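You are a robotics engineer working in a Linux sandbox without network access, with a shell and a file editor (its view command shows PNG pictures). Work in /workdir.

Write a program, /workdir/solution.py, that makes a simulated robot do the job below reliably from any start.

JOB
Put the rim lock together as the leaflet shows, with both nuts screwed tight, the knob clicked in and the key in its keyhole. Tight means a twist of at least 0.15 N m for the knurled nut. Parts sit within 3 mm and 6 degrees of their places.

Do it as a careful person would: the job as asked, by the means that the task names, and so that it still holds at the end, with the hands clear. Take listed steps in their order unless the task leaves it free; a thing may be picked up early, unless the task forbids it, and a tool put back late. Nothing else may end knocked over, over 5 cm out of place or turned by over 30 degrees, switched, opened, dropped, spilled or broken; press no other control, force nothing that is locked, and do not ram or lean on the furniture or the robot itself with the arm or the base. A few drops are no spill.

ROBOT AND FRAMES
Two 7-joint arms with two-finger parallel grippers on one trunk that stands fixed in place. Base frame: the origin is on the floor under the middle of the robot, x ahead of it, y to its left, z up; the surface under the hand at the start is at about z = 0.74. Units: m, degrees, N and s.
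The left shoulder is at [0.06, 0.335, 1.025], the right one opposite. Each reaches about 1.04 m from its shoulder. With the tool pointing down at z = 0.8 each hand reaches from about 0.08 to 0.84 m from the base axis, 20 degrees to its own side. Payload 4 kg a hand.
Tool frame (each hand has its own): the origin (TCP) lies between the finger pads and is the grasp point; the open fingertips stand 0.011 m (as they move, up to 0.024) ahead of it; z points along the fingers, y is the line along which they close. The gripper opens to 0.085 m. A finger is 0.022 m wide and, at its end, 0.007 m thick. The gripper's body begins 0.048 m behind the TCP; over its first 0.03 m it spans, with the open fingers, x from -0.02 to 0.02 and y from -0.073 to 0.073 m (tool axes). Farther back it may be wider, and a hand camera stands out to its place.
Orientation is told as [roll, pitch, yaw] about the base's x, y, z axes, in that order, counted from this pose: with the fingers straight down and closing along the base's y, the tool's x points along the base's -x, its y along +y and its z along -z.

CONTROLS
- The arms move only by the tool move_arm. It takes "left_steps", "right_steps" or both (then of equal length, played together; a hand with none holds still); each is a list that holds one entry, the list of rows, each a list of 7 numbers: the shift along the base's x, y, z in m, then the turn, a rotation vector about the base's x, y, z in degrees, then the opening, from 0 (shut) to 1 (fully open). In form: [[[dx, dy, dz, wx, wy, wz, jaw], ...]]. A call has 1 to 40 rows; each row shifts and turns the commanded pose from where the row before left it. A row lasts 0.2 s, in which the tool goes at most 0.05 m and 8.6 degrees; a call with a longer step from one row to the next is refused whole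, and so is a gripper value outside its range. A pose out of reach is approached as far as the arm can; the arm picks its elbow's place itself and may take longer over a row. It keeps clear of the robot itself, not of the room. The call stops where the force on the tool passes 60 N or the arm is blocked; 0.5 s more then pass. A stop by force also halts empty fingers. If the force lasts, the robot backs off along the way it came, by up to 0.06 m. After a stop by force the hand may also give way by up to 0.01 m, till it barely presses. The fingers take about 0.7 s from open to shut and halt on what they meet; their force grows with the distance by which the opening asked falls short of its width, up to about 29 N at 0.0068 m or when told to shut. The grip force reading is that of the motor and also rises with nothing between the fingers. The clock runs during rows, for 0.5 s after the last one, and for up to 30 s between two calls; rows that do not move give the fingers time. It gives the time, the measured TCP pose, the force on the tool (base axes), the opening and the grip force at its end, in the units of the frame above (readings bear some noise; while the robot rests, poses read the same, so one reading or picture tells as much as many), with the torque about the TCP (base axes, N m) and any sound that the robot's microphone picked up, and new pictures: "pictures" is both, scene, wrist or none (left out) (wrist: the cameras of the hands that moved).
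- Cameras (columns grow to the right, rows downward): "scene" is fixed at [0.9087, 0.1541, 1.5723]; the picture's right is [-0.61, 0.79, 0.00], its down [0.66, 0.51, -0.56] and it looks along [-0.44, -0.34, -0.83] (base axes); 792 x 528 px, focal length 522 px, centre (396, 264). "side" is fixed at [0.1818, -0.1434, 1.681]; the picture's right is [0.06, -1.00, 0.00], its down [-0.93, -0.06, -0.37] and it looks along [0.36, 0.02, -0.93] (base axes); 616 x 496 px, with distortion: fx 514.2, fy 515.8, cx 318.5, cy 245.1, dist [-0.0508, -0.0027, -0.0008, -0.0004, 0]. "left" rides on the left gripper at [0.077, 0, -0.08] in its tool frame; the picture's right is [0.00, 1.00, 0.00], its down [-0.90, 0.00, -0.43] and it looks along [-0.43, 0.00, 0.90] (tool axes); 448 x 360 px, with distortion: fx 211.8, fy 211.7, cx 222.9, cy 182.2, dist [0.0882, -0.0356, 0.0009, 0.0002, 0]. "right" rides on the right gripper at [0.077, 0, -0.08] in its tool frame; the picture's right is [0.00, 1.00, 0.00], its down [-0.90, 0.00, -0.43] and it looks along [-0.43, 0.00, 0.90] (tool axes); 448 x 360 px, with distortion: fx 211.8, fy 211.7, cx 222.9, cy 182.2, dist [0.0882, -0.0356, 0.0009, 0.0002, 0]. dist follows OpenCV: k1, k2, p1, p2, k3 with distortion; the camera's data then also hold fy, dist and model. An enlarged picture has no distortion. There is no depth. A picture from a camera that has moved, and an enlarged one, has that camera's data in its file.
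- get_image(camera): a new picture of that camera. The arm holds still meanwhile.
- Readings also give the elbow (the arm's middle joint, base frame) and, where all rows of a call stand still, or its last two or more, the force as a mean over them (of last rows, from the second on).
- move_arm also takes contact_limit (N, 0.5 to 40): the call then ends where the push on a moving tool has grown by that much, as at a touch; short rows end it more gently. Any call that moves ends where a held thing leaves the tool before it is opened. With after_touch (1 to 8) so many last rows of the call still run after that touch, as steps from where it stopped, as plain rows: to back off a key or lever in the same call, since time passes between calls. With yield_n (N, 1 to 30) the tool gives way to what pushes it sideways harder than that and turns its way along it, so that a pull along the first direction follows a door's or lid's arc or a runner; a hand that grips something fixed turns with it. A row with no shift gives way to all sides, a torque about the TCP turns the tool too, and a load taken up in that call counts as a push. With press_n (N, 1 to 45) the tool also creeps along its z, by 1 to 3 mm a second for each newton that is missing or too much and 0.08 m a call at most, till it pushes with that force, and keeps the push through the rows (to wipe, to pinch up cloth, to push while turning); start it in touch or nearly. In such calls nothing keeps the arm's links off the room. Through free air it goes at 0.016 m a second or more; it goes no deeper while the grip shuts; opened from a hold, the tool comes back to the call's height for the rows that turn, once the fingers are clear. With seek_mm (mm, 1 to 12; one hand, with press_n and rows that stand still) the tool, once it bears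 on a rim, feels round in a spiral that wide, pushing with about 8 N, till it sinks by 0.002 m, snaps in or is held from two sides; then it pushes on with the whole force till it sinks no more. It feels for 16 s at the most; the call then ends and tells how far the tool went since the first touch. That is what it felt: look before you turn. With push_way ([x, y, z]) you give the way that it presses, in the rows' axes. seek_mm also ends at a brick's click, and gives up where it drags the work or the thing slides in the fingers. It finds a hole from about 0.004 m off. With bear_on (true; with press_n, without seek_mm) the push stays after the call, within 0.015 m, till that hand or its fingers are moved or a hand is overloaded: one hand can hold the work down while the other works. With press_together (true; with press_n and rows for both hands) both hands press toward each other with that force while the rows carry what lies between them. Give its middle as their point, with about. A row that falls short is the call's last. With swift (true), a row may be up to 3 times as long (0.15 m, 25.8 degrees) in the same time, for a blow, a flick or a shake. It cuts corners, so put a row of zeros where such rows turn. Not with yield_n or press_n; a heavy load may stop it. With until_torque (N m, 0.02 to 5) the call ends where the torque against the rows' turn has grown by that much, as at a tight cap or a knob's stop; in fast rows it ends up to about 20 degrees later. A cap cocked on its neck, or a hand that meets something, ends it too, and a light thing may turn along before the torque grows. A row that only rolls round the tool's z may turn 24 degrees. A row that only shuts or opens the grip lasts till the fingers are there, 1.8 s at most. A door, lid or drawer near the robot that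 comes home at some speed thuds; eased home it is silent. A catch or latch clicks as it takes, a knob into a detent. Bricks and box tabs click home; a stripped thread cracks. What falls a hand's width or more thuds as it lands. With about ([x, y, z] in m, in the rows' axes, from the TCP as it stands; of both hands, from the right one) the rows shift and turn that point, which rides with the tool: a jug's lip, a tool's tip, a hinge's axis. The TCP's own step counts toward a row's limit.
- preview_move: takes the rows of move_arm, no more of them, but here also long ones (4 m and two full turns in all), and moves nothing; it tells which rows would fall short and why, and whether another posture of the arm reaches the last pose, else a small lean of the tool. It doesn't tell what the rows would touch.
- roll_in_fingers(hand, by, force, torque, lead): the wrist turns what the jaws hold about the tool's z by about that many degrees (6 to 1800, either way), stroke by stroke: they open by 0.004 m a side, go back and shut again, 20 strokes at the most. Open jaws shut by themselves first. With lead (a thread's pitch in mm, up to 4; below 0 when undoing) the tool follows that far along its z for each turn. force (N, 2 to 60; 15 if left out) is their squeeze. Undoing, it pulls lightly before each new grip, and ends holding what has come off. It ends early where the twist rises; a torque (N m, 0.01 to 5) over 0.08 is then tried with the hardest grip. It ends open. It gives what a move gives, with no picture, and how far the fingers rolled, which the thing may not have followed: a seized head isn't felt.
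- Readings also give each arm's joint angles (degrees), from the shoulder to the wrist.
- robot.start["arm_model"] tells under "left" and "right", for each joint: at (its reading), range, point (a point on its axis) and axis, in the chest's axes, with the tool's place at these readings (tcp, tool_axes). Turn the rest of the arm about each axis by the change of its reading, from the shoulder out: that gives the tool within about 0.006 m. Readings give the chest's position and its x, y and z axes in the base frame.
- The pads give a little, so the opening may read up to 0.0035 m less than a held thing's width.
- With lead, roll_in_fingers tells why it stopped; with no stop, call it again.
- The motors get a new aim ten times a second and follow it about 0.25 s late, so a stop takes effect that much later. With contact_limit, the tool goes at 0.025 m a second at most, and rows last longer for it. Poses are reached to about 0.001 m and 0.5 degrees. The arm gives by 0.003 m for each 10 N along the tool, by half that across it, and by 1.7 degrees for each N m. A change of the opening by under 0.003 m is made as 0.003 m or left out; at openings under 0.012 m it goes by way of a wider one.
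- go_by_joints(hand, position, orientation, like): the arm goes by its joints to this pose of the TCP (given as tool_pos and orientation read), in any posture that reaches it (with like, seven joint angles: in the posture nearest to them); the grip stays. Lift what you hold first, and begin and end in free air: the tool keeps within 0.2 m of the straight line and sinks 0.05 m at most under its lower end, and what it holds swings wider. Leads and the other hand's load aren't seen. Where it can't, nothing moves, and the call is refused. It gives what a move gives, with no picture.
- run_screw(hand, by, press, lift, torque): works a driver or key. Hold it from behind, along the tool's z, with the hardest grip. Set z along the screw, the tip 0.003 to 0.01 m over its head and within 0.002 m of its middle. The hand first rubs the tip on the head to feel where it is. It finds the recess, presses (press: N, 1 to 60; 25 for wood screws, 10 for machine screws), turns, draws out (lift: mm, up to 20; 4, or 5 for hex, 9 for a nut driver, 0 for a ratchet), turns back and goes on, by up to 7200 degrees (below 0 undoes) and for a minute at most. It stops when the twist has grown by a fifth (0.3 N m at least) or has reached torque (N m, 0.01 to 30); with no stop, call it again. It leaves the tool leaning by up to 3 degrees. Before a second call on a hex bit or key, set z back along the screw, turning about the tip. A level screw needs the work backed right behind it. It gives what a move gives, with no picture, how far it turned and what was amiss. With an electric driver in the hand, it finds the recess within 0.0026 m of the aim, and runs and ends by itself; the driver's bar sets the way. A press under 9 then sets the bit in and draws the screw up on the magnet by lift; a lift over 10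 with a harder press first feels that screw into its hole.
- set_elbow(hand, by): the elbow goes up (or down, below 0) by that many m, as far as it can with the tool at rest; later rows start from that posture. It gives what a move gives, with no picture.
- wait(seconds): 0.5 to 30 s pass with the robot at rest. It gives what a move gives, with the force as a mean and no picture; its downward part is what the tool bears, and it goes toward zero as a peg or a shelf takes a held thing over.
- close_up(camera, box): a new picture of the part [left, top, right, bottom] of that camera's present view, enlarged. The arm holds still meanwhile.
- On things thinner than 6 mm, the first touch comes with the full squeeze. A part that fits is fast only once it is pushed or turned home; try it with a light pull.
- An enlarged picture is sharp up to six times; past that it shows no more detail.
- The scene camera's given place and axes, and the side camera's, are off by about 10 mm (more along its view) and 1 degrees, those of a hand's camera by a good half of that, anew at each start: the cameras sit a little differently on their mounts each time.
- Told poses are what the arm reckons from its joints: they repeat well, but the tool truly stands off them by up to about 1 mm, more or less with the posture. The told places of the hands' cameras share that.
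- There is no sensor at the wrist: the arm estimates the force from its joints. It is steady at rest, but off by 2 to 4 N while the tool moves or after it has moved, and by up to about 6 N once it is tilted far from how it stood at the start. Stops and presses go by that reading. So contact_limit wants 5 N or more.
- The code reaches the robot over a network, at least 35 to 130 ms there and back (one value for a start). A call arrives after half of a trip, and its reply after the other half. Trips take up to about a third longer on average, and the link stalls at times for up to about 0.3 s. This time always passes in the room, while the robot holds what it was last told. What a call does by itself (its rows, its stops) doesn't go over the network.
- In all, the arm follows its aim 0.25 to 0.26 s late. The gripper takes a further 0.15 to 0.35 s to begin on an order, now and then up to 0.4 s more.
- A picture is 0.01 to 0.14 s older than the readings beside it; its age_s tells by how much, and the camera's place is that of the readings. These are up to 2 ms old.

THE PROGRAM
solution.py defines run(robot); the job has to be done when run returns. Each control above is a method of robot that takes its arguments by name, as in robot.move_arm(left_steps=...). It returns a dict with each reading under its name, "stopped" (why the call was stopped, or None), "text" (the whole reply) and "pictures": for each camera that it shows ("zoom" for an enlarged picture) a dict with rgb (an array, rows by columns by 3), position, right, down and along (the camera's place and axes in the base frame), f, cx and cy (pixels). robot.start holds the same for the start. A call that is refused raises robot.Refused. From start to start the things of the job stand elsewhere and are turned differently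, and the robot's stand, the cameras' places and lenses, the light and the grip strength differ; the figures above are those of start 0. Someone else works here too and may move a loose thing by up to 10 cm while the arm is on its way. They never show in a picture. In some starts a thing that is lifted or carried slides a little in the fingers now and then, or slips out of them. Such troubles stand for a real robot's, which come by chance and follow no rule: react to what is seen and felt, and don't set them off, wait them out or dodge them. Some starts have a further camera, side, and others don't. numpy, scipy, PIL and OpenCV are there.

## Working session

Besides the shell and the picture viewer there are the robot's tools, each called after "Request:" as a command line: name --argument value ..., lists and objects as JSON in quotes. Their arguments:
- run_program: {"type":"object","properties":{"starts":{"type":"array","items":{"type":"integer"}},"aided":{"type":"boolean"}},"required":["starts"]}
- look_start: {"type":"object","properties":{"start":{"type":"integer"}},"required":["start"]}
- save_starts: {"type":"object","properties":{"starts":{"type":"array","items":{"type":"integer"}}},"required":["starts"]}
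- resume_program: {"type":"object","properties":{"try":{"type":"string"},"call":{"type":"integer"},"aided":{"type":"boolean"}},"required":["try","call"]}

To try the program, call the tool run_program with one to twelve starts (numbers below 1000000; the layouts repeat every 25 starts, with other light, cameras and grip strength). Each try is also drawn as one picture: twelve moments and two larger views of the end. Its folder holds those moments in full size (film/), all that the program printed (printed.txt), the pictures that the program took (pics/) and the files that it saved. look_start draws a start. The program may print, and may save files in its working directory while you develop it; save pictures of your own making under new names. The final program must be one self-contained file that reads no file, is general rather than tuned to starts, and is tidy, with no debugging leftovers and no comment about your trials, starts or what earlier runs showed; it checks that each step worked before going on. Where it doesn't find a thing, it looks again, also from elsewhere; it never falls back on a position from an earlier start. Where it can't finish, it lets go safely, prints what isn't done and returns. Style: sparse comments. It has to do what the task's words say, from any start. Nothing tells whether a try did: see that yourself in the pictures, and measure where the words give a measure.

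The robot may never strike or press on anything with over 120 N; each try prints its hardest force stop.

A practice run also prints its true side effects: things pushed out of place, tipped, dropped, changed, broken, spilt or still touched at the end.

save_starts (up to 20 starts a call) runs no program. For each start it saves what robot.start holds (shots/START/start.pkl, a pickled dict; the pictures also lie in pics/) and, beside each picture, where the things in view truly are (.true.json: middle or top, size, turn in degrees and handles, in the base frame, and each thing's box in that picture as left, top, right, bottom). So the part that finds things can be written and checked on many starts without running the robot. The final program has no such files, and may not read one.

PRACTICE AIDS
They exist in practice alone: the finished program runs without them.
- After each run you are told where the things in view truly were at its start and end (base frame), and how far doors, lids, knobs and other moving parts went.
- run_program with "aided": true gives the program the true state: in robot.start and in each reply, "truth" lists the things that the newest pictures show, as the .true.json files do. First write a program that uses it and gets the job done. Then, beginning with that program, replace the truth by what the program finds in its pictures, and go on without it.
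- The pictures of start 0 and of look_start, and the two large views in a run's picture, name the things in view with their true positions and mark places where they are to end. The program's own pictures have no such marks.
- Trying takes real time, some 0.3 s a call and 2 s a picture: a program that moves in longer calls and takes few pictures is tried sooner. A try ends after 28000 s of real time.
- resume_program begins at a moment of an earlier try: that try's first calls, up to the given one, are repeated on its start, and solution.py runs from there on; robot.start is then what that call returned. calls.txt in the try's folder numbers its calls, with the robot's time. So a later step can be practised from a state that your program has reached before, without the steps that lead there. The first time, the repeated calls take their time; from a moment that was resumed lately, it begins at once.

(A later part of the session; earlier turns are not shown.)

Request:
run_program --starts '[1,5,9,11,4,6,3,10]'

```text
start 1: the program ran to its end; ended at 1422 s after 800 calls; force stops 0; side effects: none; picture: runs/018_start1/film.png
truly, at the start (base frame, m): latch bolt middle [0.534, -0.148, 0.747], turned 55.0 degrees; latch spring middle [0.789, 0.268, 0.745], turned -91.0 degrees; follower middle [0.53, 0.164, 0.75], turned 10.0 degrees; dead bolt middle [0.468, 0.259, 0.747], turned 84.0 degrees; brass lever middle [0.62, 0.2, 0.759], turned -90.0 degrees; blued lever middle [0.658, 0.2, 0.759], turned -90.0 degrees; lock cover middle [0.509, 0.029, 0.747], turned -115.0 degrees; door key middle [0.683, -0.184, 0.784], turned -90.0 degrees; knurled nut middle [0.773, 0.062, 0.746], turned 105.0 degrees; knurled nut middle [0.799, -0.018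, 0.746], turned -24.0 degrees; door knob middle [0.642, -0.089, 0.755], turned 129.0 degrees; oak peg middle [0.52, 0.333, 0.767], turned -90.0 degrees; oak peg middle [0.52, 0.371, 0.767], turned -90.0 degrees; oak peg middle [0.52, 0.409, 0.767], turned -90.0 degrees; door board middle [0.612, 0.37, 0.781], turned -90.0 degrees; door board middle [0.652, 0.37, 0.781], turned -90.0 degrees
truly, at the end (base frame, m): latch bolt middle [0.682, -0.014, 0.762], turned -91.0 degrees; latch spring middle [0.684, 0.066, 0.76], turned -91.0 degrees; follower middle [0.664, 0.034, 0.762], turned -92.0 degrees; dead bolt middle [0.633, -0.023, 0.762], turned -90.0 degrees; brass lever middle [0.634, -0.004, 0.762], turned -90.0 degrees; blued lever middle [0.634, -0.004, 0.766], turned -90.0 degrees; lock cover middle [0.656, 0.011, 0.783], turned -90.0 degrees; door key middle [0.654, -0.004, 0.788], turned -91.0 degrees; knurled nut middle [0.659, -0.048, 0.784], turned 66.0 degrees; knurled nut middle [0.623, 0.068, 0.784], turned -159.0 degrees; door knob middle [0.659, 0.034, 0.796], turned 176.0 degrees; door stile middle [0.477, 0.69, 0.76], turned -90.0 degrees; oak peg middle [0.52, 0.409, 0.767], turned -90.0 degrees; oak peg middle [0.52, 0.371, 0.767], turned -90.0 degrees; door stile middle [0.537, 0.69, 0.76], turned -90.0 degrees; oak peg middle [0.52, 0.333, 0.767], turned -90.0 degrees
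0.05 0.07 0.01]
  86  case 0.51 [ 0.21 -0.39  0.16  0.   -0.03 -0.04]
       [v099 held door knob]
  86    trim [-0.51  0.1   0.  ]
  86    stopped: stopped in row 18 (right hand): the force on the tool changed by as much as was asked; the commanded F [-0.1  0.   0.9]
  86  down True short 6.09 miss [ 0.1  -0.23] F [-0.1  0.   0.9]
  86    stopped: stopped in row 17 (right hand): the force on the tool changed by as much as was asked; the commanded F [-2.1  1.3  1. ]
  86    SOUND 756 heard: snap
  86    press None [-9.2 -3.4 27.4] [ 0.77  0.24 -1.24] ['clock: 1355.2', 'heard: snap']
  86  case 0.75 [-0.28 -1.15 -0.02 -0.06 -0.06 -0.14]
       [v100 seated door knob]
  87  misfit door knob [0.44 0.79 1.63] 0.3
  87  seated 0.62
  87 == SAVE door key call 762 clock 1071.2 1358.8
  87  inspect door key 0.61 [0.61 0.19 0.33 0.37 0.28] [193.73  25.82  44.31] moved [-0.03 -0.13  1.13] up [-0.08  0.    1.  ] fall -23.2 -23.2
       [v101 inspect door key]
       [v102 inspect door key]
  87  misfit door key [177.73  26.82  -3.36] 4.5
  88 PLAN door key right 1.1 open 4.3 13.3 tilts 13 9 skew 0 to [16.   -1.   47.67] [ 0. -0.  1.]
  88  hover 0.59 [0.34 0.24 0.01] 0.3
       [v103 hover door key]
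  88  closed 4.3 4.3 [ 0.12  0.32  0.98  0.19  0.04 -0.06]
  88    slid 0.53 0.61 2.4
  88  held 0.61 [-1.59  0.25  0.61] [ 0.75  1.06 -0.08]
  88  case 0.66 [-0.06 -0.25  0.37  0.47  0.01  0.02]
       [v104 held door key]
  88    slid 0.59 0.6 1.41
  88    slid 0.59 0.61 3.89
  88  held 0.61 [-2.57 -0.07  3.11] [ 0.11 -0.85 -0.84]
  88  case 0.61 [ 0.04 -0.01  0.01  0.34  0.04 -0.01]
       [v105 held door key]
  88    trim [-0.01  0.33  0.  ]
  88    stopped: stopped in row 7 (right hand): the force on the tool changed by as much as was asked; the commanded  F [-1.4 -0.3  3.3]
  88  down True short 22.01 miss [0.81 0.17] F [-1.4 -0.3  3.3]
  88    press stopped in row 10 (right hand): it sank and bears again, or is held from two sides; the commanded pose is now the measured one [-3.9  0.   0.2] [ -2.78  -0.65 -26.2 ] ['clock: 1409.0', 'the right tool went since the first touch: [-0.0035, -0.0007, -0.0261]', 'stopped in row 10 (right hand): it sank and bears again, or is held from two sides; the commanded pose is now the measured one']
  88  down False short -1.99 miss [ 0.79 -2.33] F [-1.4  1.   0.7]
  88  case 0.63 [-0.58 -0.6   0.17  0.41  0.01  0.09]
       [v106 seated door key]
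  88  misfit door key [-0.25 -1.36 -1.39] 4.5
  88  seated 0.56
The lock is assembled.

start 5: the program ran to its end; ended at 1624 s after 1496 calls; force stops 0; side effects: none; picture: runs/018_start5/film.png
truly, at the start (base frame, m): latch bolt middle [0.376, -0.252, 0.747], turned 138.0 degrees; latch spring middle [0.521, -0.111, 0.753], turned -129.0 degrees; follower middle [0.641, 0.072, 0.748], turned -88.0 degrees; dead bolt middle [0.378, -0.105, 0.747], turned -81.0 degrees; brass lever middle [0.519, 0.201, 0.759], turned -90.0 degrees; blued lever middle [0.557, 0.201, 0.759], turned -90.0 degrees; lock cover middle [0.404, 0.22, 0.747], turned -141.0 degrees; door key middle [0.583, -0.183, 0.784], turned -90.0 degrees; knurled nut middle [0.456, -0.096, 0.746], turned -50.0 degrees; knurled nut middle [0.612, 0.143, 0.754], turned -49.0 degrees; door knob middle [0.5, 0.031, 0.787], turned -100.0 degrees; oak peg middle [0.42, 0.333, 0.767], turned -90.0 degrees; door board middle [0.512, 0.37, 0.781], turned -90.0 degrees; oak peg middle [0.42, 0.371, 0.767], turned -90.0 degrees; door board middle [0.552, 0.37, 0.781], turned -90.0 degrees; oak peg middle [0.42, 0.409, 0.767], turned -90.0 degrees
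truly, at the end (base frame, m): latch bolt middle [0.582, -0.014, 0.762], turned -90.0 degrees; latch spring middle [0.584, 0.066, 0.76], turned 89.0 degrees; follower middle [0.152, 0.048, 0.056], turned -162.0 degrees; dead bolt middle [0.378, -0.105, 0.747], turned -81.0 degrees; brass lever middle [0.519, 0.201, 0.759], turned -90.0 degrees; blued lever middle [0.557, 0.201, 0.759], turned -90.0 degrees; lock cover middle [0.404, 0.22, 0.747], turned -141.0 degrees; door key middle [0.583, -0.183, 0.784], turned -90.0 degrees; knurled nut middle [0.456, -0.096, 0.746], turned -50.0 degrees; knurled nut middle [0.612, 0.143, 0.754], turned -49.0 degrees; door knob middle [0.5, 0.031, 0.787], turned -100.0 degrees; door stile middle [0.377, 0.69, 0.76], turned -90.0 degrees; oak peg middle [0.42, 0.409, 0.767], turned -90.0 degrees; door stile middle [0.437, 0.69, 0.76], turned -90.0 degrees; oak peg middle [0.42, 0.371, 0.767], turned -90.0 degrees; setting plate middle [0.494, -0.65, 0.761], turned -90.0 degrees
 0.6 [-0.38  0.28  0.13]
 399  check door key 0.64 [-0.1  -0.21  0.02]
 402        0 0 [0.17 0.15 0.05 0.14] 0.17
 403        0 1 [0.09 0.15 0.2  0.18] 0.2
 404        0 2 [0.08 0.11 0.18 0.15] 0.21
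 405        0 3 [0.2  0.2  0.21 0.1 ] 0.28
 407        22 0 [0.2  0.   0.1  0.07] 0.28
 408        22 1 [0.17 0.1  0.13 0.1 ] 0.17
 409        22 2 [0.19 0.17 0.13 0.13] 0.42
 410        22 3 [0.11 0.06 0.13 0.16] 0.16
 410  found follower 0.37 [152.05  34.34  33.57] up [ 0.22 -0.94  0.24]
 411        0 0 [0.06 0.11] 0.11
 411        0 1 [0.1 0.1] 0.11
 411        0 2 [0.08 0.06] 0.09
 412        0 3 [0.06 0.11] 0.12
 412        22 0 [0.11 0.11] 0.11
 412        22 1 [0.13 0.09] 0.13
 412        22 2 [0.1  0.13] 0.18
 413        22 3 [0.1  0.05] 0.12
 413  inspect follower 0.23 [0.35 0.3  0.23 0.36 0.3 ] [150.67  27.34  33.66] moved [-7.    1.37  0.09] up [-0.83 -0.5   0.25] fall -16.5 -16.5
       [v193 inspect follower]
       [v194 inspect follower]
 415  check dead bolt 0.68 [1.18 0.65 0.21]
 415  check brass lever 0.71 [ 0.59  0.24 -0.02]
 415  check blued lever 0.78 [-0.15  0.1  -0.21]
 415  check lock cover 0.81 [ 0.13 -0.04 -0.35]
 415  check knurled nut 0.71 [-0.09  0.05  0.01]
 415  check knurled nut 0.73 [0.22 0.13 0.34]
 415  check door knob 0.56 [0.31 0.22 0.07]
 415  check door key 0.6 [-0.42  0.08  0.17]
 419        0 0 [0.18 0.08 0.16 0.19] 0.23
 421        0 1 [0.23 0.12 0.14 0.1 ] 0.23
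 421        0 2 [0.08 0.14 0.16 0.18] 0.21
 422        0 3 [0.23 0.15 0.18 0.19] 0.23
 425        22 0 [0.06 0.04 0.06 0.26] 0.26
 426        22 1 [0.12 0.12 0.15 0.1 ] 0.19
 427        22 2 [0.13 0.07 0.21 0.16] 0.21
 428        22 3 [0.1  0.07 0.12 0.12] 0.14
 428  found follower 0.23 [-170.59 -151.39    9.59] up [ 0.3  -0.04  0.95]
 429        0 0 [0.04 0.07] 0.08
 430        0 1 [0.08 0.1 ] 0.1
 430        0 2 [0.07 0.1 ] 0.1
 431        0 3 [0.07 0.11] 0.11
 431        22 0 [0.1  0.05] 0.12
 431        22 1 [0.07 0.1 ] 0.12
 432        22 2 [0.08 0.05] 0.11
 432        22 3 [0.09 0.12] 0.12
 433  inspect follower 0.1 [0.13 0.18 0.12 0.12 0.14] [-175.79 -155.48   14.48] moved [-4.09  5.2   4.89] up [-0.3  -0.29  0.91] fall -4.4 -0.0
       [v201 inspect follower]
       [v202 inspect follower]
Trying again: the follower was not found.
 433 == SAVE follower call 1495 clock 1616.3 1587.9
Giving up: the follower could not be put in its place.
Not in place: follower, dead bolt, brass lever, blued lever, lock cover, knurled nut, knurled nut, door knob, door key.

start 9: the program ran to its end; ended at 826 s after 584 calls; force stops 0; side effects: none; picture: runs/018_start9/film.png
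truly, at the start (base frame, m): latch bolt middle [0.516, -0.273, 0.747], turned 47.0 degrees; latch spring middle [0.559, 0.173, 0.745], turned 129.0 degrees; follower middle [0.627, 0.162, 0.75], turned -116.0 degrees; dead bolt middle [0.48, -0.136, 0.747], turned -112.0 degrees; brass lever middle [0.62, 0.1, 0.759], turned -90.0 degrees; blued lever middle [0.658, 0.1, 0.759], turned -90.0 degrees; lock cover middle [0.504, 0.066, 0.747], turned -165.0 degrees; door key middle [0.683, -0.284, 0.784], turned -90.0 degrees; knurled nut middle [0.724, -0.165, 0.749], turned -150.0 degrees; knurled nut middle [0.773, -0.228, 0.746], turned -109.0 degrees; door knob middle [0.575, -0.094, 0.755], turned 64.0 degrees; oak peg middle [0.52, 0.233, 0.767], turned -90.0 degrees; oak peg middle [0.52, 0.271, 0.767], turned -90.0 degrees; oak peg middle [0.52, 0.309, 0.767], turned -90.0 degrees; door board middle [0.612, 0.27, 0.781], turned -90.0 degrees; door board middle [0.652, 0.27, 0.781], turned -90.0 degrees
truly, at the end (base frame, m): latch bolt middle [0.682, -0.114, 0.762], turned -90.0 degrees; latch spring middle [0.684, -0.035, 0.76], turned 90.0 degrees; follower middle [0.664, -0.066, 0.762], turned -89.0 degrees; dead bolt middle [0.634, -0.123, 0.762], turned -90.0 degrees; brass lever middle [0.633, -0.104, 0.762], turned -90.0 degrees; blued lever middle [0.487, -0.07, 0.742], turned -120.0 degrees; lock cover middle [0.504, 0.066, 0.747], turned -165.0 degrees; door key middle [0.683, -0.284, 0.784], turned -90.0 degrees; knurled nut middle [0.724, -0.165, 0.749], turned -150.0 degrees; knurled nut middle [0.773, -0.228, 0.746], turned -109.0 degrees; door knob middle [0.575, -0.094, 0.755], turned 64.0 degrees; door stile middle [0.477, 0.59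, 0.76], turned -90.0 degrees; door stile middle [0.537, 0.59, 0.76], turned -90.0 degrees; oak peg middle [0.52, 0.309, 0.767], turned -90.0 degrees
8 [-1.09 -0.27  0.35  0.08 -0.14  0.25]
  87    slid 0.86 0.86 0.21
  87  held 0.86 [ 0.28 -0.54  0.01] [-0.12 -0.04  0.4 ]
       [v064 held blued lever]
  87 == SAVE blued lever call 499 clock 706.4 466.3
  88  inspect blued lever 0.8 [0.8  0.81 0.8  0.46 0.81] [ -19.63 -169.9     2.22] moved [-0.32 -0.16 -0.34] up [0. 0. 1.] fall 0.4 0.1
       [v065 inspect blued lever]
       [v066 inspect blued lever]
  88  misfit blued lever [ -33.13 -145.9   -24.08] 30.1
  90 ASIDE blued lever left 3.9 open 19.8 28.8 tilts 18 18 skew 0 to [ -20.   -170.      2.03] [0. 0. 1.]
  90  hover 0.8 [-0.03  0.05  0.1 ] 0.5
       [v067 hover blued lever]
  90  closed 18.8 19.8 [ 0.    0.12 -0.37 -0.   -0.02 -0.15]
  91    slid 0.78 0.78 0.31
  91  held 0.78 [ 0.27 -0.54 -0.02] [-0.04 -0.52  0.38]
       [v068 held blued lever]
  91    stopped: stopped in row 9 (left hand): the force on the tool changed by as much as was asked; the commanded p F [ 0.5 -0.5  2. ]
  91 == SAVE blued lever call 528 clock 742.7 466.3
  91  inspect blued lever 0.82 [0.82 0.82 0.82 0.69 0.82] [ -19.19 -169.23    2.13] moved [ 0.68 -0.33 -0.47] up [ 0. -0.  1.] fall 0.0 -0.0
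       [v069 inspect blued lever]
       [v070 inspect blued lever]
  91  misfit blued lever [ -32.69 -145.23  -24.17] 29.4
  94 ASIDE blued lever left 3.9 open 19.8 28.8 tilts 18 18 skew 0 to [ -20.   -170.      2.03] [0. 0. 1.]
  94  hover 0.86 [-0.28 -0.13  0.18] 0.3
       [v071 hover blued lever]
  94  closed 18.8 19.8 [ 0.53  0.24 -0.46  0.    0.24  0.22]
  94    slid 0.84 0.85 0.86
  94  held 0.84 [-0.49  0.37 -0.07] [0.14 0.32 0.87]
       [v072 held blued lever]
  94 == SAVE blued lever call 554 clock 781.5 466.3
  95  inspect blued lever 0.78 [0.78 0.79 0.78 0.78 0.78] [ -20.01 -169.7     2.28] moved [-0.    0.38 -0.07] up [ 0.   -0.02  1.  ] fall -0.0 0.0
       [v073 inspect blued lever]
       [v074 inspect blued lever]
  95  misfit blued lever [ -33.51 -145.7   -24.02] 30.2
  98 ASIDE blued lever left 4.3 open 19.8 28.8 tilts 18 18 skew 0 to [ -20.   -170.      2.03] [0. 0. 1.]
  98  hover 0.79 [ 0.17 -0.15  0.16] 0.3
       [v075 hover blued lever]
  98  closed 19.1 19.8 [-0.13  0.1   0.33  0.22 -0.17 -0.09]
  98    slid 0.84 0.86 0.8
  98  held 0.84 [-0.06  0.4  -0.02] [-0.12 -1.15  0.41]
       [v076 held blued lever]
  98 == SAVE blued lever call 582 clock 817.1 466.3
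Giving up: the blued lever could not be put in its place.
Not in place: blued lever, lock cover, knurled nut, knurled nut, door knob, door key.

start 11: the program ran to its end; ended at 704 s after 468 calls; force stops 0; side effects: none; picture: runs/018_start11/film.png
truly, at the start (base frame, m): latch bolt middle [0.405, -0.315, 0.747], turned -61.0 degrees; latch spring middle [0.607, -0.236, 0.745], turned 175.0 degrees; follower middle [0.317, -0.205, 0.75], turned 140.0 degrees; dead bolt middle [0.417, -0.192, 0.747], turned 154.0 degrees; brass lever middle [0.519, 0.051, 0.759], turned -90.0 degrees; blued lever middle [0.557, 0.051, 0.759], turned -90.0 degrees; lock cover middle [0.388, 0.018, 0.747], turned -93.0 degrees; door key middle [0.583, -0.333, 0.784], turned -90.0 degrees; knurled nut middle [0.398, -0.114, 0.746], turned 87.0 degrees; knurled nut middle [0.655, -0.223, 0.746], turned 73.0 degrees; door knob middle [0.656, -0.077, 0.755], turned -82.0 degrees; door board middle [0.552, 0.22, 0.781], turned -90.0 degrees; door board middle [0.512, 0.22, 0.781], turned -90.0 degrees; door board middle [0.592, 0.22, 0.781], turned -90.0 degrees; door board middle [0.632, 0.22, 0.781], turned -90.0 degrees; oak peg middle [0.42, 0.183, 0.767], turned -90.0 degrees
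truly, at the end (base frame, m): latch bolt middle [0.582, -0.163, 0.762], turned -90.0 degrees; latch spring middle [0.584, -0.084, 0.76], turned 90.0 degrees; follower middle [0.407, -0.281, 0.75], turned 60.0 degrees; dead bolt middle [0.417, -0.192, 0.747], turned 154.0 degrees; brass lever middle [0.519, 0.051, 0.759], turned -90.0 degrees; blued lever middle [0.557, 0.051, 0.759], turned -90.0 degrees; lock cover middle [0.388, 0.018, 0.747], turned -93.0 degrees; door key middle [0.583, -0.333, 0.784], turned -90.0 degrees; knurled nut middle [0.398, -0.114, 0.746], turned 87.0 degrees; knurled nut middle [0.655, -0.223, 0.746], turned 73.0 degrees; door knob middle [0.656, -0.077, 0.755], turned -82.0 degrees; door stile middle [0.377, 0.54, 0.76], turned -90.0 degrees; door stile middle [0.437, 0.54, 0.76], turned -90.0 degrees; oak peg middle [0.42, 0.259, 0.767], turned -90.0 degrees; setting plate middle [0.494, -0.8, 0.761], turned -90.0 degrees
 inspect follower]
       [v049 inspect follower]
 117  misfit follower [ 165.13 -156.08  -11.39] 179.7
 119 ASIDE follower left 1.2 open 17.8 26.8 tilts 9 9 skew 0 to [ 140.01 -150.     10.29] [-0.  0. -1.]
 120  hover 0.67 [ 0.39 -0.38  0.24] 0.7
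       [v050 hover follower]
 120  closed 18.0 17.8 [ 0.74 -0.25 -0.36 -0.09 -0.1   0.1 ]
 120    slid 0.75 0.75 0.63
 120  held 0.75 [ 0.27  0.05 -0.01] [ 0.06  0.04 -0.14]
       [v051 held follower]
 120 == SAVE follower call 410 clock 605.8 527.9
 121        0 0 [0.48 0.13] 0.53
 121        0 1 [0.29 0.23] 0.32
 121        0 2 [0.21 0.24] 0.27
 122        0 3 [0.69 0.63] 0.69
 122        22 0 [0.2  0.16] 0.23
 122        22 1 [0.15 0.03] 0.15
 122        22 2 [0.12 0.09] 0.12
 123        22 3 [0.18 0.15] 0.18
 123  inspect follower 0.71 [0.71 0.71 0.72 0.72 0.71] [ 140.3  -150.2    10.54] moved [-0.16  0.19 -0.52] up [-0.  0. -1.] fall 1.2 0.2
       [v052 inspect follower]
       [v053 inspect follower]
 123  misfit follower [ 164.35 -156.85  -11.41] 179.9
 126 ASIDE follower left 1.5 open 17.8 26.8 tilts 9 9 skew 0 to [ 140.01 -150.     10.29] [-0.  0. -1.]
 126  hover 0.68 [-0.64  0.21  0.19] 0.6
       [v054 hover follower]
 126  closed 18.0 17.8 [ 0.07 -0.28 -0.56  0.03 -0.11  0.  ]
 126    slid 0.69 0.71 0.5
 126  held 0.69 [ 0.35 -0.   -0.01] [-0.04  0.26  0.19]
       [v055 held follower]
 126 == SAVE follower call 437 clock 649.9 527.9
 127        0 0 [0.47 0.39] 0.47
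 127        0 1 [0.19 0.07] 0.27
 128        0 2 [0.25 0.19] 0.28
 128        0 3 [0.67 0.2 ] 0.67
 128        22 0 [0.14 0.14] 0.16
 129        22 1 [0.07 0.1 ] 0.1
 129        22 2 [0.08 0.04] 0.1
 129        22 3 [0.11 0.13] 0.13
 129  inspect follower 0.69 [0.7  0.42 0.7  0.7  0.7 ] [ 140.26 -149.34   10.56] moved [ 0.69 -0.16 -0.25] up [ 0.  0. -1.] fall 0.8 0.2
       [v056 inspect follower]
       [v057 inspect follower]
 129  misfit follower [ 164.32 -155.99  -11.39] 179.7
 132 ASIDE follower left 1.8 open 17.8 26.8 tilts 9 9 skew 0 to [ 140.01 -150.     10.29] [-0.  0. -1.]
 132  hover 0.71 [ 0.51 -0.48  0.22] 0.6
       [v058 hover follower]
 132  closed 18.0 17.8 [-0.38  0.57  0.04  0.05 -0.22 -0.21]
 132    slid 0.71 0.72 0.32
 132  held 0.71 [0.42 0.05 0.03] [0.08 0.15 0.24]
       [v059 held follower]
 132 == SAVE follower call 466 clock 697.7 527.9
Giving up: the follower could not be put in its place.
Not in place: follower, dead bolt, brass lever, blued lever, lock cover, knurled nut, knurled nut, door knob, door key.

start 4: the program ran to its end; ended at 1822 s after 1134 calls; force stops 0; side effects: none; picture: runs/018_start4/film.png
truly, at the start (base frame, m): latch bolt middle [0.415, -0.294, 0.747], turned 161.0 degrees; latch spring middle [0.602, 0.167, 0.745], turned -47.0 degrees; follower middle [0.606, 0.046, 0.759], turned 104.0 degrees; dead bolt middle [0.672, -0.282, 0.747], turned 69.0 degrees; brass lever middle [0.519, 0.101, 0.759], turned -90.0 degrees; blued lever middle [0.557, 0.101, 0.759], turned -90.0 degrees; lock cover middle [0.404, 0.0, 0.747], turned 170.0 degrees; door key middle [0.583, -0.283, 0.784], turned -90.0 degrees; knurled nut middle [0.441, -0.143, 0.746], turned -109.0 degrees; knurled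 nut middle [0.446, -0.219, 0.746], turned 69.0 degrees; door knob middle [0.689, -0.073, 0.755], turned 43.0 degrees; oak peg middle [0.42, 0.233, 0.767], turned -90.0 degrees; door board middle [0.512, 0.27, 0.781], turned -90.0 degrees; oak peg middle [0.42, 0.271, 0.767], turned -90.0 degrees; door board middle [0.552, 0.27, 0.781], turned -90.0 degrees; oak peg middle [0.42, 0.309, 0.767], turned -90.0 degrees
truly, at the end (base frame, m): latch bolt middle [0.582, -0.114, 0.762], turned -90.0 degrees; latch spring middle [0.584, -0.034, 0.76], turned -90.0 degrees; follower middle [0.564, -0.066, 0.762], turned -91.0 degrees; dead bolt middle [0.533, -0.122, 0.762], turned -90.0 degrees; brass lever middle [0.534, -0.104, 0.762], turned -90.0 degrees; blued lever middle [0.534, -0.103, 0.766], turned -92.0 degrees; lock cover middle [0.557, -0.09, 0.783], turned -90.0 degrees; door key middle [0.554, -0.106, 0.782], turned 66.0 degrees; knurled nut middle [0.523, -0.032, 0.784], turned -131.0 degrees; knurled nut middle [0.559, -0.148, 0.784], turned 28.0 degrees; door knob middle [0.559, -0.066, 0.796], turned 88.0 degrees; door stile middle [0.377, 0.59, 0.76], turned -90.0 degrees; door stile middle [0.437, 0.59, 0.76], turned -90.0 degrees; oak peg middle [0.42, 0.309, 0.767], turned -90.0 degrees; setting plate middle [0.494, -0.75, 0.761], turned -90.0 degrees; oak peg middle [0.42, 0.271, 0.767], turned -90.0 degrees
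p [0.05 1.   0.04] fall -5.1 -0.4
       [v146 inspect door key]
       [v147 inspect door key]
 261        0 0 [0.09 0.29 0.2  0.31] 0.31
 264        0 1 [0.   0.16 0.14 0.24] 0.3
 265        0 2 [0.18 0.   0.1  0.13] 0.18
 268        22 0 [0.21 0.28 0.2  0.25] 0.28
 270        22 1 [0.17 0.53 0.   0.23] 0.53
 272        22 2 [0.48 0.08 0.09 0.19] 0.5
 272  found door key 0.46 [-10.36  -0.29  26.01] up [-0.01  1.    0.01]
 275        0 0 [0.19 0.26] 0.35
 276        0 1 [0.   0.54] 0.6
 276        0 2 [0. 0.] 0.0
 276        22 0 [0.28 0.29] 0.37
 277        22 1 [0.1  0.17] 0.17
 277        22 2 [0.14 0.16] 0.16
 277  inspect door key 0.64 [0.48 0.1  0.35 0.46 0.38] [18.11 -1.35 18.89] moved [ -1.05 -28.47  -7.12] up [-0.29  0.95 -0.11] fall -74.8 -74.8
       [v154 inspect door key]
       [v155 inspect door key]
 277  misfit door key [  2.11  -0.35 -28.78] 126.4
Trying again: there is no way to grip the door key.
 278 == SAVE door key call 1098 clock 1672.7 1768.5
 280        0 0 [0.19 0.26] 0.3
 280        0 1 [0. 0.] 0.0
 281        0 2 [0. 0.] 0.0
 281        22 0 [0.19 0.19] 0.22
 282        22 1 [0.17 0.17] 0.17
 283        22 2 [0.29 0.16] 0.29
 283  inspect door key 0.33 [0.33 0.31 0.2  0.3  0.31] [-18.46 -12.38  50.78] moved [-11.04  36.57  31.88] up [-0.08  0.17  0.98] fall -76.6 -76.6
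       [v156 inspect door key]
       [v157 inspect door key]
 285        0 0 [0.02 0.18 0.   0.19] 0.25
 286        0 1 [0.1  0.03 0.   0.  ] 0.1
 286        0 2 [0.05 0.11 0.17 0.  ] 0.17
 287        22 0 [0.18 0.27 0.11 0.15] 0.27
 288        22 1 [0.   0.15 0.15 0.18] 0.18
 289        22 2 [0.28 0.23 0.11 0.  ] 0.3
 289  found door key 0.26 [ 4.01 31.14 35.35] up [-0.13 -0.93 -0.36]
 291        0 0 [0.2  0.21] 0.22
 291        0 1 [0. 0.] 0.0
 292        0 2 [0. 0.] 0.0
 292        22 0 [0.18 0.24] 0.24
 292        22 1 [0. 0.] 0.0
 292        22 2 [0.17 0.  ] 0.17
 293  inspect door key 0.44 [0.36 0.29 0.44 0.36 0.21] [ 3.75 34.81 35.53] moved [3.67 0.25 0.19] up [-0.22 -0.97 -0.07] fall -8.5 -8.5
       [v160 inspect door key]
       [v161 inspect door key]
 293  misfit door key [-12.25  35.81 -12.14] 129.8
 293 ASIDE door key right 12.5 open 6 65.1 tilts 19 18 skew 40 to [ 100.   -150.      4.47] [-0. -1.  0.]
 293  hover 0.25 [-1.54 -1.01  0.04] 2.6
       [v162 hover door key]
Trying again: the door key is not where it was.
 293 == SAVE door key call 1133 clock 1672.7 1818.7
Giving up: the door key could not be put in its place.
Not in place: door key.

start 6: the program ran to its end; ended at 1268 s after 712 calls; force stops 0; side effects: none; picture: runs/018_start6/film.png
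truly, at the start (base frame, m): latch bolt middle [0.673, 0.037, 0.747], turned 91.0 degrees; latch spring middle [0.67, 0.308, 0.745], turned 104.0 degrees; follower middle [0.414, -0.052, 0.75], turned 78.0 degrees; dead bolt middle [0.388, 0.101, 0.747], turned 137.0 degrees; brass lever middle [0.519, 0.251, 0.759], turned -90.0 degrees; blued lever middle [0.557, 0.251, 0.759], turned -90.0 degrees; lock cover middle [0.402, 0.26, 0.747], turned -112.0 degrees; door key middle [0.583, -0.133, 0.784], turned -90.0 degrees; knurled nut middle [0.664, 0.165, 0.746], turned 41.0 degrees; knurled nut middle [0.386, -0.097, 0.746], turned -123.0 degrees; door knob middle [0.674, -0.152, 0.755], turned 96.0 degrees; door board middle [0.512, 0.42, 0.781], turned -90.0 degrees; door board middle [0.552, 0.42, 0.781], turned -90.0 degrees; door board middle [0.592, 0.42, 0.781], turned -90.0 degrees; door board middle [0.632, 0.42, 0.781], turned -90.0 degrees; oak peg middle [0.42, 0.383, 0.767], turned -90.0 degrees
truly, at the end (base frame, m): latch bolt middle [0.582, 0.036, 0.762], turned -90.0 degrees; latch spring middle [0.584, 0.115, 0.76], turned 90.0 degrees; follower middle [0.564, 0.084, 0.762], turned -90.0 degrees; dead bolt middle [0.533, 0.027, 0.762], turned -90.0 degrees; brass lever middle [0.533, 0.046, 0.762], turned -90.0 degrees; blued lever middle [0.534, 0.046, 0.766], turned -90.0 degrees; lock cover middle [0.557, 0.06, 0.783], turned -90.0 degrees; door key middle [0.557, 0.044, 0.788], turned -90.0 degrees; knurled nut middle [0.559, 0.002, 0.784], turned 65.0 degrees; knurled nut middle [0.523, 0.118, 0.784], turned -134.0 degrees; door knob middle [0.559, 0.084, 0.796], turned -180.0 degrees; oak peg middle [0.42, 0.459, 0.767], turned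 -90.0 degrees; oak peg middle [0.42, 0.421, 0.767], turned -90.0 degrees; setting plate middle [0.494, -0.6, 0.761], turned -90.0 degrees; oak peg middle [0.42, 0.383, 0.767], turned -90.0 degrees; drum clamp plate middle [0.494, -0.652, 0.762], turned -90.0 degrees
SAVE door knob call 633 clock 1113.3 1146.7
 139  inspect door knob 0.64 [0.64 0.57 0.64 0.63 0.64] [ 242.63 -150.57   15.28] moved [-0.88 -2.79 -2.16] up [ 0.92 -0.24  0.3 ] fall -0.2 -0.1
       [v086 inspect door knob]
       [v087 inspect door knob]
 139  misfit door knob [ 266.63 -152.57  -40.72] 72.4
 139 PLAN door knob right 4.6 open 44.0 53.0 tilts 45 27 skew 0 to [-24.   2.  56.] [-0. -0.  1.]
 139  hover 0.66 [-0.33  0.69 -0.07] 0.2
       [v088 hover door knob]
 139  closed 42.4 44.0 [ 0.13 -0.8   0.53  0.25  0.15  0.01]
 139    slid 0.72 0.72 0.8
 139  held 0.72 [-0.48  0.59 -0.02] [-0.11  0.17 -0.21]
 139  case 0.72 [-0.38 -0.87  0.04 -0.05 -0.04  0.23]
       [v089 held door knob]
 139    slid 0.75 0.76 1.19
 139  held 0.75 [0.01 0.   0.02] [-0.12  0.13 -0.31]
 139  case 0.73 [ 0.08 -0.27  0.   -0.03 -0.02  0.01]
       [v090 held door knob]
 139    trim [-0.04 -0.14  0.  ]
 139  down False short 1.75 miss [0.07 0.45] F [-1.2 -4.2  4.4]
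 139    stopped: stopped in row 17 (right hand): the force on the tool changed by as much as was asked; the commanded F [ 1.7 -2.2  1.8]
 139    SOUND 675 heard: snap
 139    press None [-5.7 -8.  28.5] [ 1.12  0.04 -1.2 ] ['clock: 1210.7', 'heard: snap']
 140  case 0.83 [ 0.05 -0.79  0.21 -0.05 -0.03  0.23]
       [v091 seated door knob]
 140  misfit door knob [-0.12  0.05  1.22] 1.4
 140  seated 0.63
 140 == SAVE door key call 678 clock 1113.3 1214.3
 140  inspect door key 0.63 [0.63 0.26 0.23 0.42 0.34] [193.09  25.88  44.19] moved [-1.82  0.2   1.08] up [-0.09 -0.    1.  ] fall -23.4 -23.4
       [v092 inspect door key]
       [v093 inspect door key]
 140  misfit door key [177.09  26.88  -3.48] 4.9
 140 PLAN door key right 0.6 open 4.3 13.3 tilts 14 9 skew 0 to [16.   -1.   47.67] [-0. -0.  1.]
 141  hover 0.76 [ 0.4  -0.24  0.  ] 0.3
       [v094 hover door key]
 141  closed 4.4 4.3 [ 0.14  0.34  0.42  0.08 -0.05  0.03]
 141    slid 0.65 0.61 5.61
 141  held 0.65 [-0.31  0.28  0.03] [-0.06 -1.11  0.07]
 141  case 0.81 [ 0.53 -0.38  0.27 -0.24 -0.    0.22]
       [v095 held door key]
 141    slid 0.68 0.64 3.82
 141  held 0.68 [-0.36  0.16  0.01] [0.36 0.63 0.22]
 141  case 0.8 [ 0.28  0.05 -0.14 -0.16  0.   -0.07]
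       [v096 held door key]
 141    trim [ 0.62 -0.03 -0.  ]
 141  down False short 0.18 miss [0.37 0.24] F [-0.8 -2.7  2.9]
 141  case 0.77 [ 0.19 -0.74  0.18 -0.3   0.    0.21]
       [v097 seated door key]
 141  misfit door key [-0.11  0.39  0.3 ] 1.4
 141  seated 0.64
The lock is assembled.

start 3: the program ran to its end; ended at 1828 s after 1063 calls; force stops 0; side effects: none; picture: runs/018_start3/film.png
truly, at the start (base frame, m): latch bolt middle [0.521, 0.022, 0.747], turned 84.0 degrees; latch spring middle [0.729, 0.237, 0.745], turned 0.0 degrees; follower middle [0.742, 0.038, 0.75], turned 133.0 degrees; dead bolt middle [0.514, -0.215, 0.747], turned 170.0 degrees; brass lever middle [0.57, 0.2, 0.759], turned -90.0 degrees; blued lever middle [0.608, 0.2, 0.759], turned -90.0 degrees; lock cover middle [0.438, 0.205, 0.747], turned 42.0 degrees; door key middle [0.633, -0.184, 0.784], turned -90.0 degrees; knurled nut middle [0.429, -0.095, 0.746], turned -41.0 degrees; knurled nut middle [0.66, -0.107, 0.754], turned 17.0 degrees; door knob middle [0.738, 0.172, 0.755], turned 54.0 degrees; oak peg middle [0.47, 0.333, 0.767], turned -90.0 degrees; oak peg middle [0.47, 0.371, 0.767], turned -90.0 degrees; door board middle [0.562, 0.37, 0.781], turned -90.0 degrees; oak peg middle [0.47, 0.409, 0.767], turned -90.0 degrees; door board middle [0.602, 0.37, 0.781], turned -90.0 degrees
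truly, at the end (base frame, m): latch bolt middle [0.632, -0.014, 0.762], turned -90.0 degrees; latch spring middle [0.634, 0.066, 0.76], turned -90.0 degrees; follower middle [0.614, 0.034, 0.762], turned -91.0 degrees; dead bolt middle [0.583, -0.023, 0.762], turned -90.0 degrees; brass lever middle [0.583, -0.004, 0.762], turned -90.0 degrees; blued lever middle [0.584, -0.003, 0.766], turned -90.0 degrees; lock cover middle [0.607, 0.009, 0.783], turned -90.0 degrees; door key middle [0.606, -0.019, 0.784], turned -93.0 degrees; knurled nut middle [0.609, -0.048, 0.784], turned -75.0 degrees; knurled nut middle [0.573, 0.068, 0.784], turned -25.0 degrees; door knob middle [0.609, 0.034, 0.796], turned -91.0 degrees; door stile middle [0.427, 0.69, 0.76], turned -90.0 degrees; oak peg middle [0.47, 0.409, 0.767], turned -90.0 degrees; door stile middle [0.487, 0.69, 0.76], turned -90.0 degrees; oak peg middle [0.47, 0.371, 0.767], turned -90.0 degrees; setting plate middle [0.544, -0.65, 0.761], turned -90.0 degrees
nspect door key]
 245  misfit door key [ 24.71  -0.59 -12.79] 176.9
 245 PLAN door key right 4.1 open 4.3 13.3 tilts 33 9 skew 0 to [16.   -1.   47.67] [ 0. -0.  1.]
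 245  hover 0.29 [-0.39  2.42  0.32] 1.5
       [v148 hover door key]
Trying again: the door key is not where it was.
 245 == SAVE door key call 1024 clock 964.8 1753.7
 247        0 0 [0.45 0.23] 0.45
 247        0 1 [0.24 0.11] 0.27
 248        0 2 [0.  0.3] 0.38
 248        22 0 [0.23 0.26] 0.26
 249        22 1 [0.2 0. ] 0.35
 249        22 2 [0.   0.15] 0.15
 249  inspect door key 0.45 [0.4  0.26 0.27 0.29 0.44] [43.06 -2.57 37.77] moved [-0.59 -4.77  2.56] up [ 0.03 -0.01  1.  ] fall -36.2 -36.2
       [v149 inspect door key]
       [v150 inspect door key]
 249  misfit door key [27.06 -1.57 -9.91] 177.6
 249 PLAN door key right 1.9 open 4.3 13.3 tilts 7 9 skew 0 to [16.   -1.   47.67] [ 0. -0.  1.]
 249  hover 0.46 [ 0.88  0.07 -0.  ] 1.4
       [v151 hover door key]
 249  closed 5.5 4.3 [ 0.18  0.53 -0.46  0.06  0.06  0.14]
 249    stopped: stopped in row 5 (right hand): the force on the tool changed by as much as was asked; the commanded  F [-0.9  1.4 -3.6]
 249    stopped: stopped in row 6 (right hand): the force on the tool changed by as much as was asked; the commanded  F [0.3 0.9 0.6]
Trying again: the door key does not come free.
 249 == SAVE door key call 1043 clock 964.8 1788.5
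 251        0 0 [0.42 0.22] 0.42
 252        0 1 [0.   0.13] 0.13
 252        0 2 [0.   0.11] 0.11
 253        22 0 [0.22 0.17] 0.22
 253        22 1 [0.26 0.22] 0.3
 254        22 2 [0.27 0.13] 0.29
 254  inspect door key 0.45 [0.45 0.3  0.35 0.31 0.27] [41.04 -1.44 38.41] moved [-0.22  1.98  0.63] up [ 0.2  -0.03  0.98] fall -35.3 -35.3
       [v152 inspect door key]
       [v153 inspect door key]
 254  misfit door key [25.04 -0.44 -9.26] 178.4
 254 PLAN door key right 2.7 open 4.3 13.3 tilts 3 9 skew 0 to [16.   -1.   47.67] [ 0. -0.  1.]
 254  hover 0.53 [0.06 1.02 0.12] 1.0
       [v154 hover door key]
 254  closed 4.5 4.3 [ 0.27  0.15 -0.59 -0.02 -0.26 -0.2 ]
 254    stopped: stopped in row 5 (right hand): the force on the tool changed by as much as was asked; the commanded  F [ 1.   2.2 -3.7]
 254    stopped: stopped in row 7 (right hand): the force on the tool changed by as much as was asked; the commanded  F [1.  1.9 0.7]
Trying again: the door key does not come free.
 254 == SAVE door key call 1062 clock 964.8 1823.4
Giving up: the door key could not be put in its place.
Not in place: door key.

start 10: the program ran to its end; ended at 1315 s after 739 calls; force stops 0; side effects: none; picture: runs/018_start10/film.png
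truly, at the start (base frame, m): latch bolt middle [0.753, -0.069, 0.747], turned 20.0 degrees; latch spring middle [0.751, 0.237, 0.745], turned 19.0 degrees; follower middle [0.788, 0.032, 0.75], turned 52.0 degrees; dead bolt middle [0.475, -0.089, 0.747], turned 156.0 degrees; brass lever middle [0.62, 0.2, 0.759], turned -90.0 degrees; blued lever middle [0.658, 0.2, 0.759], turned -90.0 degrees; lock cover middle [0.473, 0.158, 0.747], turned -92.0 degrees; door key middle [0.683, -0.184, 0.784], turned -90.0 degrees; knurled nut middle [0.517, -0.17, 0.746], turned -116.0 degrees; knurled nut middle [0.438, -0.001, 0.746], turned -7.0 degrees; door knob middle [0.713, 0.103, 0.755], turned 130.0 degrees; oak peg middle [0.52, 0.333, 0.767], turned -90.0 degrees; oak peg middle [0.52, 0.371, 0.767], turned -90.0 degrees; door board middle [0.612, 0.37, 0.781], turned -90.0 degrees; oak peg middle [0.52, 0.409, 0.767], turned -90.0 degrees; door board middle [0.652, 0.37, 0.781], turned -90.0 degrees
truly, at the end (base frame, m): latch bolt middle [0.683, -0.014, 0.762], turned -90.0 degrees; latch spring middle [0.684, 0.065, 0.76], turned -90.0 degrees; follower middle [0.664, 0.034, 0.762], turned -91.0 degrees; dead bolt middle [0.633, -0.023, 0.762], turned -90.0 degrees; brass lever middle [0.634, -0.003, 0.762], turned -90.0 degrees; blued lever middle [0.633, -0.004, 0.766], turned -90.0 degrees; lock cover middle [0.656, 0.01, 0.783], turned -90.0 degrees; door key middle [0.656, -0.006, 0.788], turned -91.0 degrees; knurled nut middle [0.659, -0.048, 0.784], turned -150.0 degrees; knurled nut middle [0.623, 0.068, 0.784], turned -6.0 degrees; door knob middle [0.659, 0.034, 0.796], turned 179.0 degrees; door stile middle [0.477, 0.69, 0.76], turned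 -90.0 degrees; oak peg middle [0.52, 0.409, 0.767], turned -90.0 degrees; oak peg middle [0.52, 0.371, 0.767], turned -90.0 degrees; door stile middle [0.537, 0.69, 0.76], turned -90.0 degrees; oak peg middle [0.52, 0.333, 0.767], turned -90.0 degrees
 79  closed 42.3 44.0 [ 0.12  1.21  0.03  0.1  -0.02 -0.23]
  80    slid 0.69 0.7 1.07
  80  held 0.69 [ 0.01 -0.28  0.01] [ 0.35  0.99 -0.16]
  80  case 0.72 [ 1.09 -1.13  0.08 -0.1   0.03  0.06]
       [v086 held door knob]
  80    slid 0.7 0.7 1.09
  80  held 0.7 [-0.1  -0.03  0.03] [ 0.17 -0.46  0.08]
  80  case 0.76 [ 0.04  0.16  0.31 -0.01  0.01  0.02]
       [v087 held door knob]
  80    trim [-0.05 -0.24  0.  ]
  80  down False short 1.65 miss [0.59 0.31] F [1.1 0.8 4. ]
  80    stopped: stopped in row 17 (left hand): the force on the tool changed by as much as was asked; the commanded  F [0.3 0.8 2.5]
  80    SOUND 695 heard: snap
  80    press None [-6.6  4.1 28.5] [ 0.76 -0.81 -1.3 ] ['clock: 1232.6', 'heard: snap']
  80  case 0.62 [ 0.75 -0.45 -0.26  0.07  0.03 -0.09]
       [v088 seated door knob]
  80  misfit door knob [-0.54  0.76  1.47] 1.3
  80  seated 0.53
  80 == SAVE door key call 701 clock 1236.3 1139.0
  81  inspect door key 0.61 [0.61 0.25 0.25 0.21 0.35] [193.46  25.68  43.68] moved [-1.16 -0.28  0.54] up [-0.08  0.    1.  ] fall -24.0 -24.0
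       [v089 inspect door key]
       [v090 inspect door key]
  81  misfit door key [177.46  26.68  -3.99] 4.5
  81 PLAN door key right 0.9 open 4.3 13.3 tilts 13 9 skew 0 to [16.   -1.   47.67] [-0. -0.  1.]
  81  hover 0.71 [ 1.29 -0.34  0.09] 0.8
       [v091 hover door key]
  81  closed 4.4 4.3 [ 0.39 -0.1   0.61  0.02 -0.16 -0.19]
  81    slid 0.77 0.69 2.63
  81  held 0.77 [-0.12  0.47  0.02] [ 0.56 -0.47 -0.36]
  81  case 0.71 [0.35 0.13 0.96 0.37 0.02 0.01]
       [v092 held door key]
  82    slid 0.74 0.76 2.46
  82  held 0.76 [-1.29  0.01  1.96] [ 0.09  0.26 -0.51]
  82  case 0.68 [-0.27  0.02  0.01  0.22  0.03  0.04]
       [v093 held door key]
  82    trim [-0.14 -0.07 -0.  ]
  82    stopped: stopped in row 8 (right hand): the force on the tool changed by as much as was asked; the commanded  F [-0.4 -1.3 -0.1]
  82  down True short 22.32 miss [ 0.64 -0.37] F [-0.4 -1.3 -0.1]
  82    press None [-4.7 -5.5  6.6] [  1.75   0.04 -26.1 ] ['clock: 1301.7', 'the right tool went since the first touch: [0.0012, 0.0006, -0.0006]']
  82    stopped: stopped in row 1 (right hand): the force on the tool changed by as much as was asked; the commanded  F [-0.3 -3.   0.8]
  82  down True short -3.68 miss [ 1.23 -0.14] F [-0.3 -3.   0.8]
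  82  case 0.7 [ 0.1   0.34  0.91  0.36 -0.03  0.04]
       [v094 seated door key]
  82  misfit door key [0.25 0.77 0.42] 1.3
  82  seated 0.5
The lock is assembled.
```

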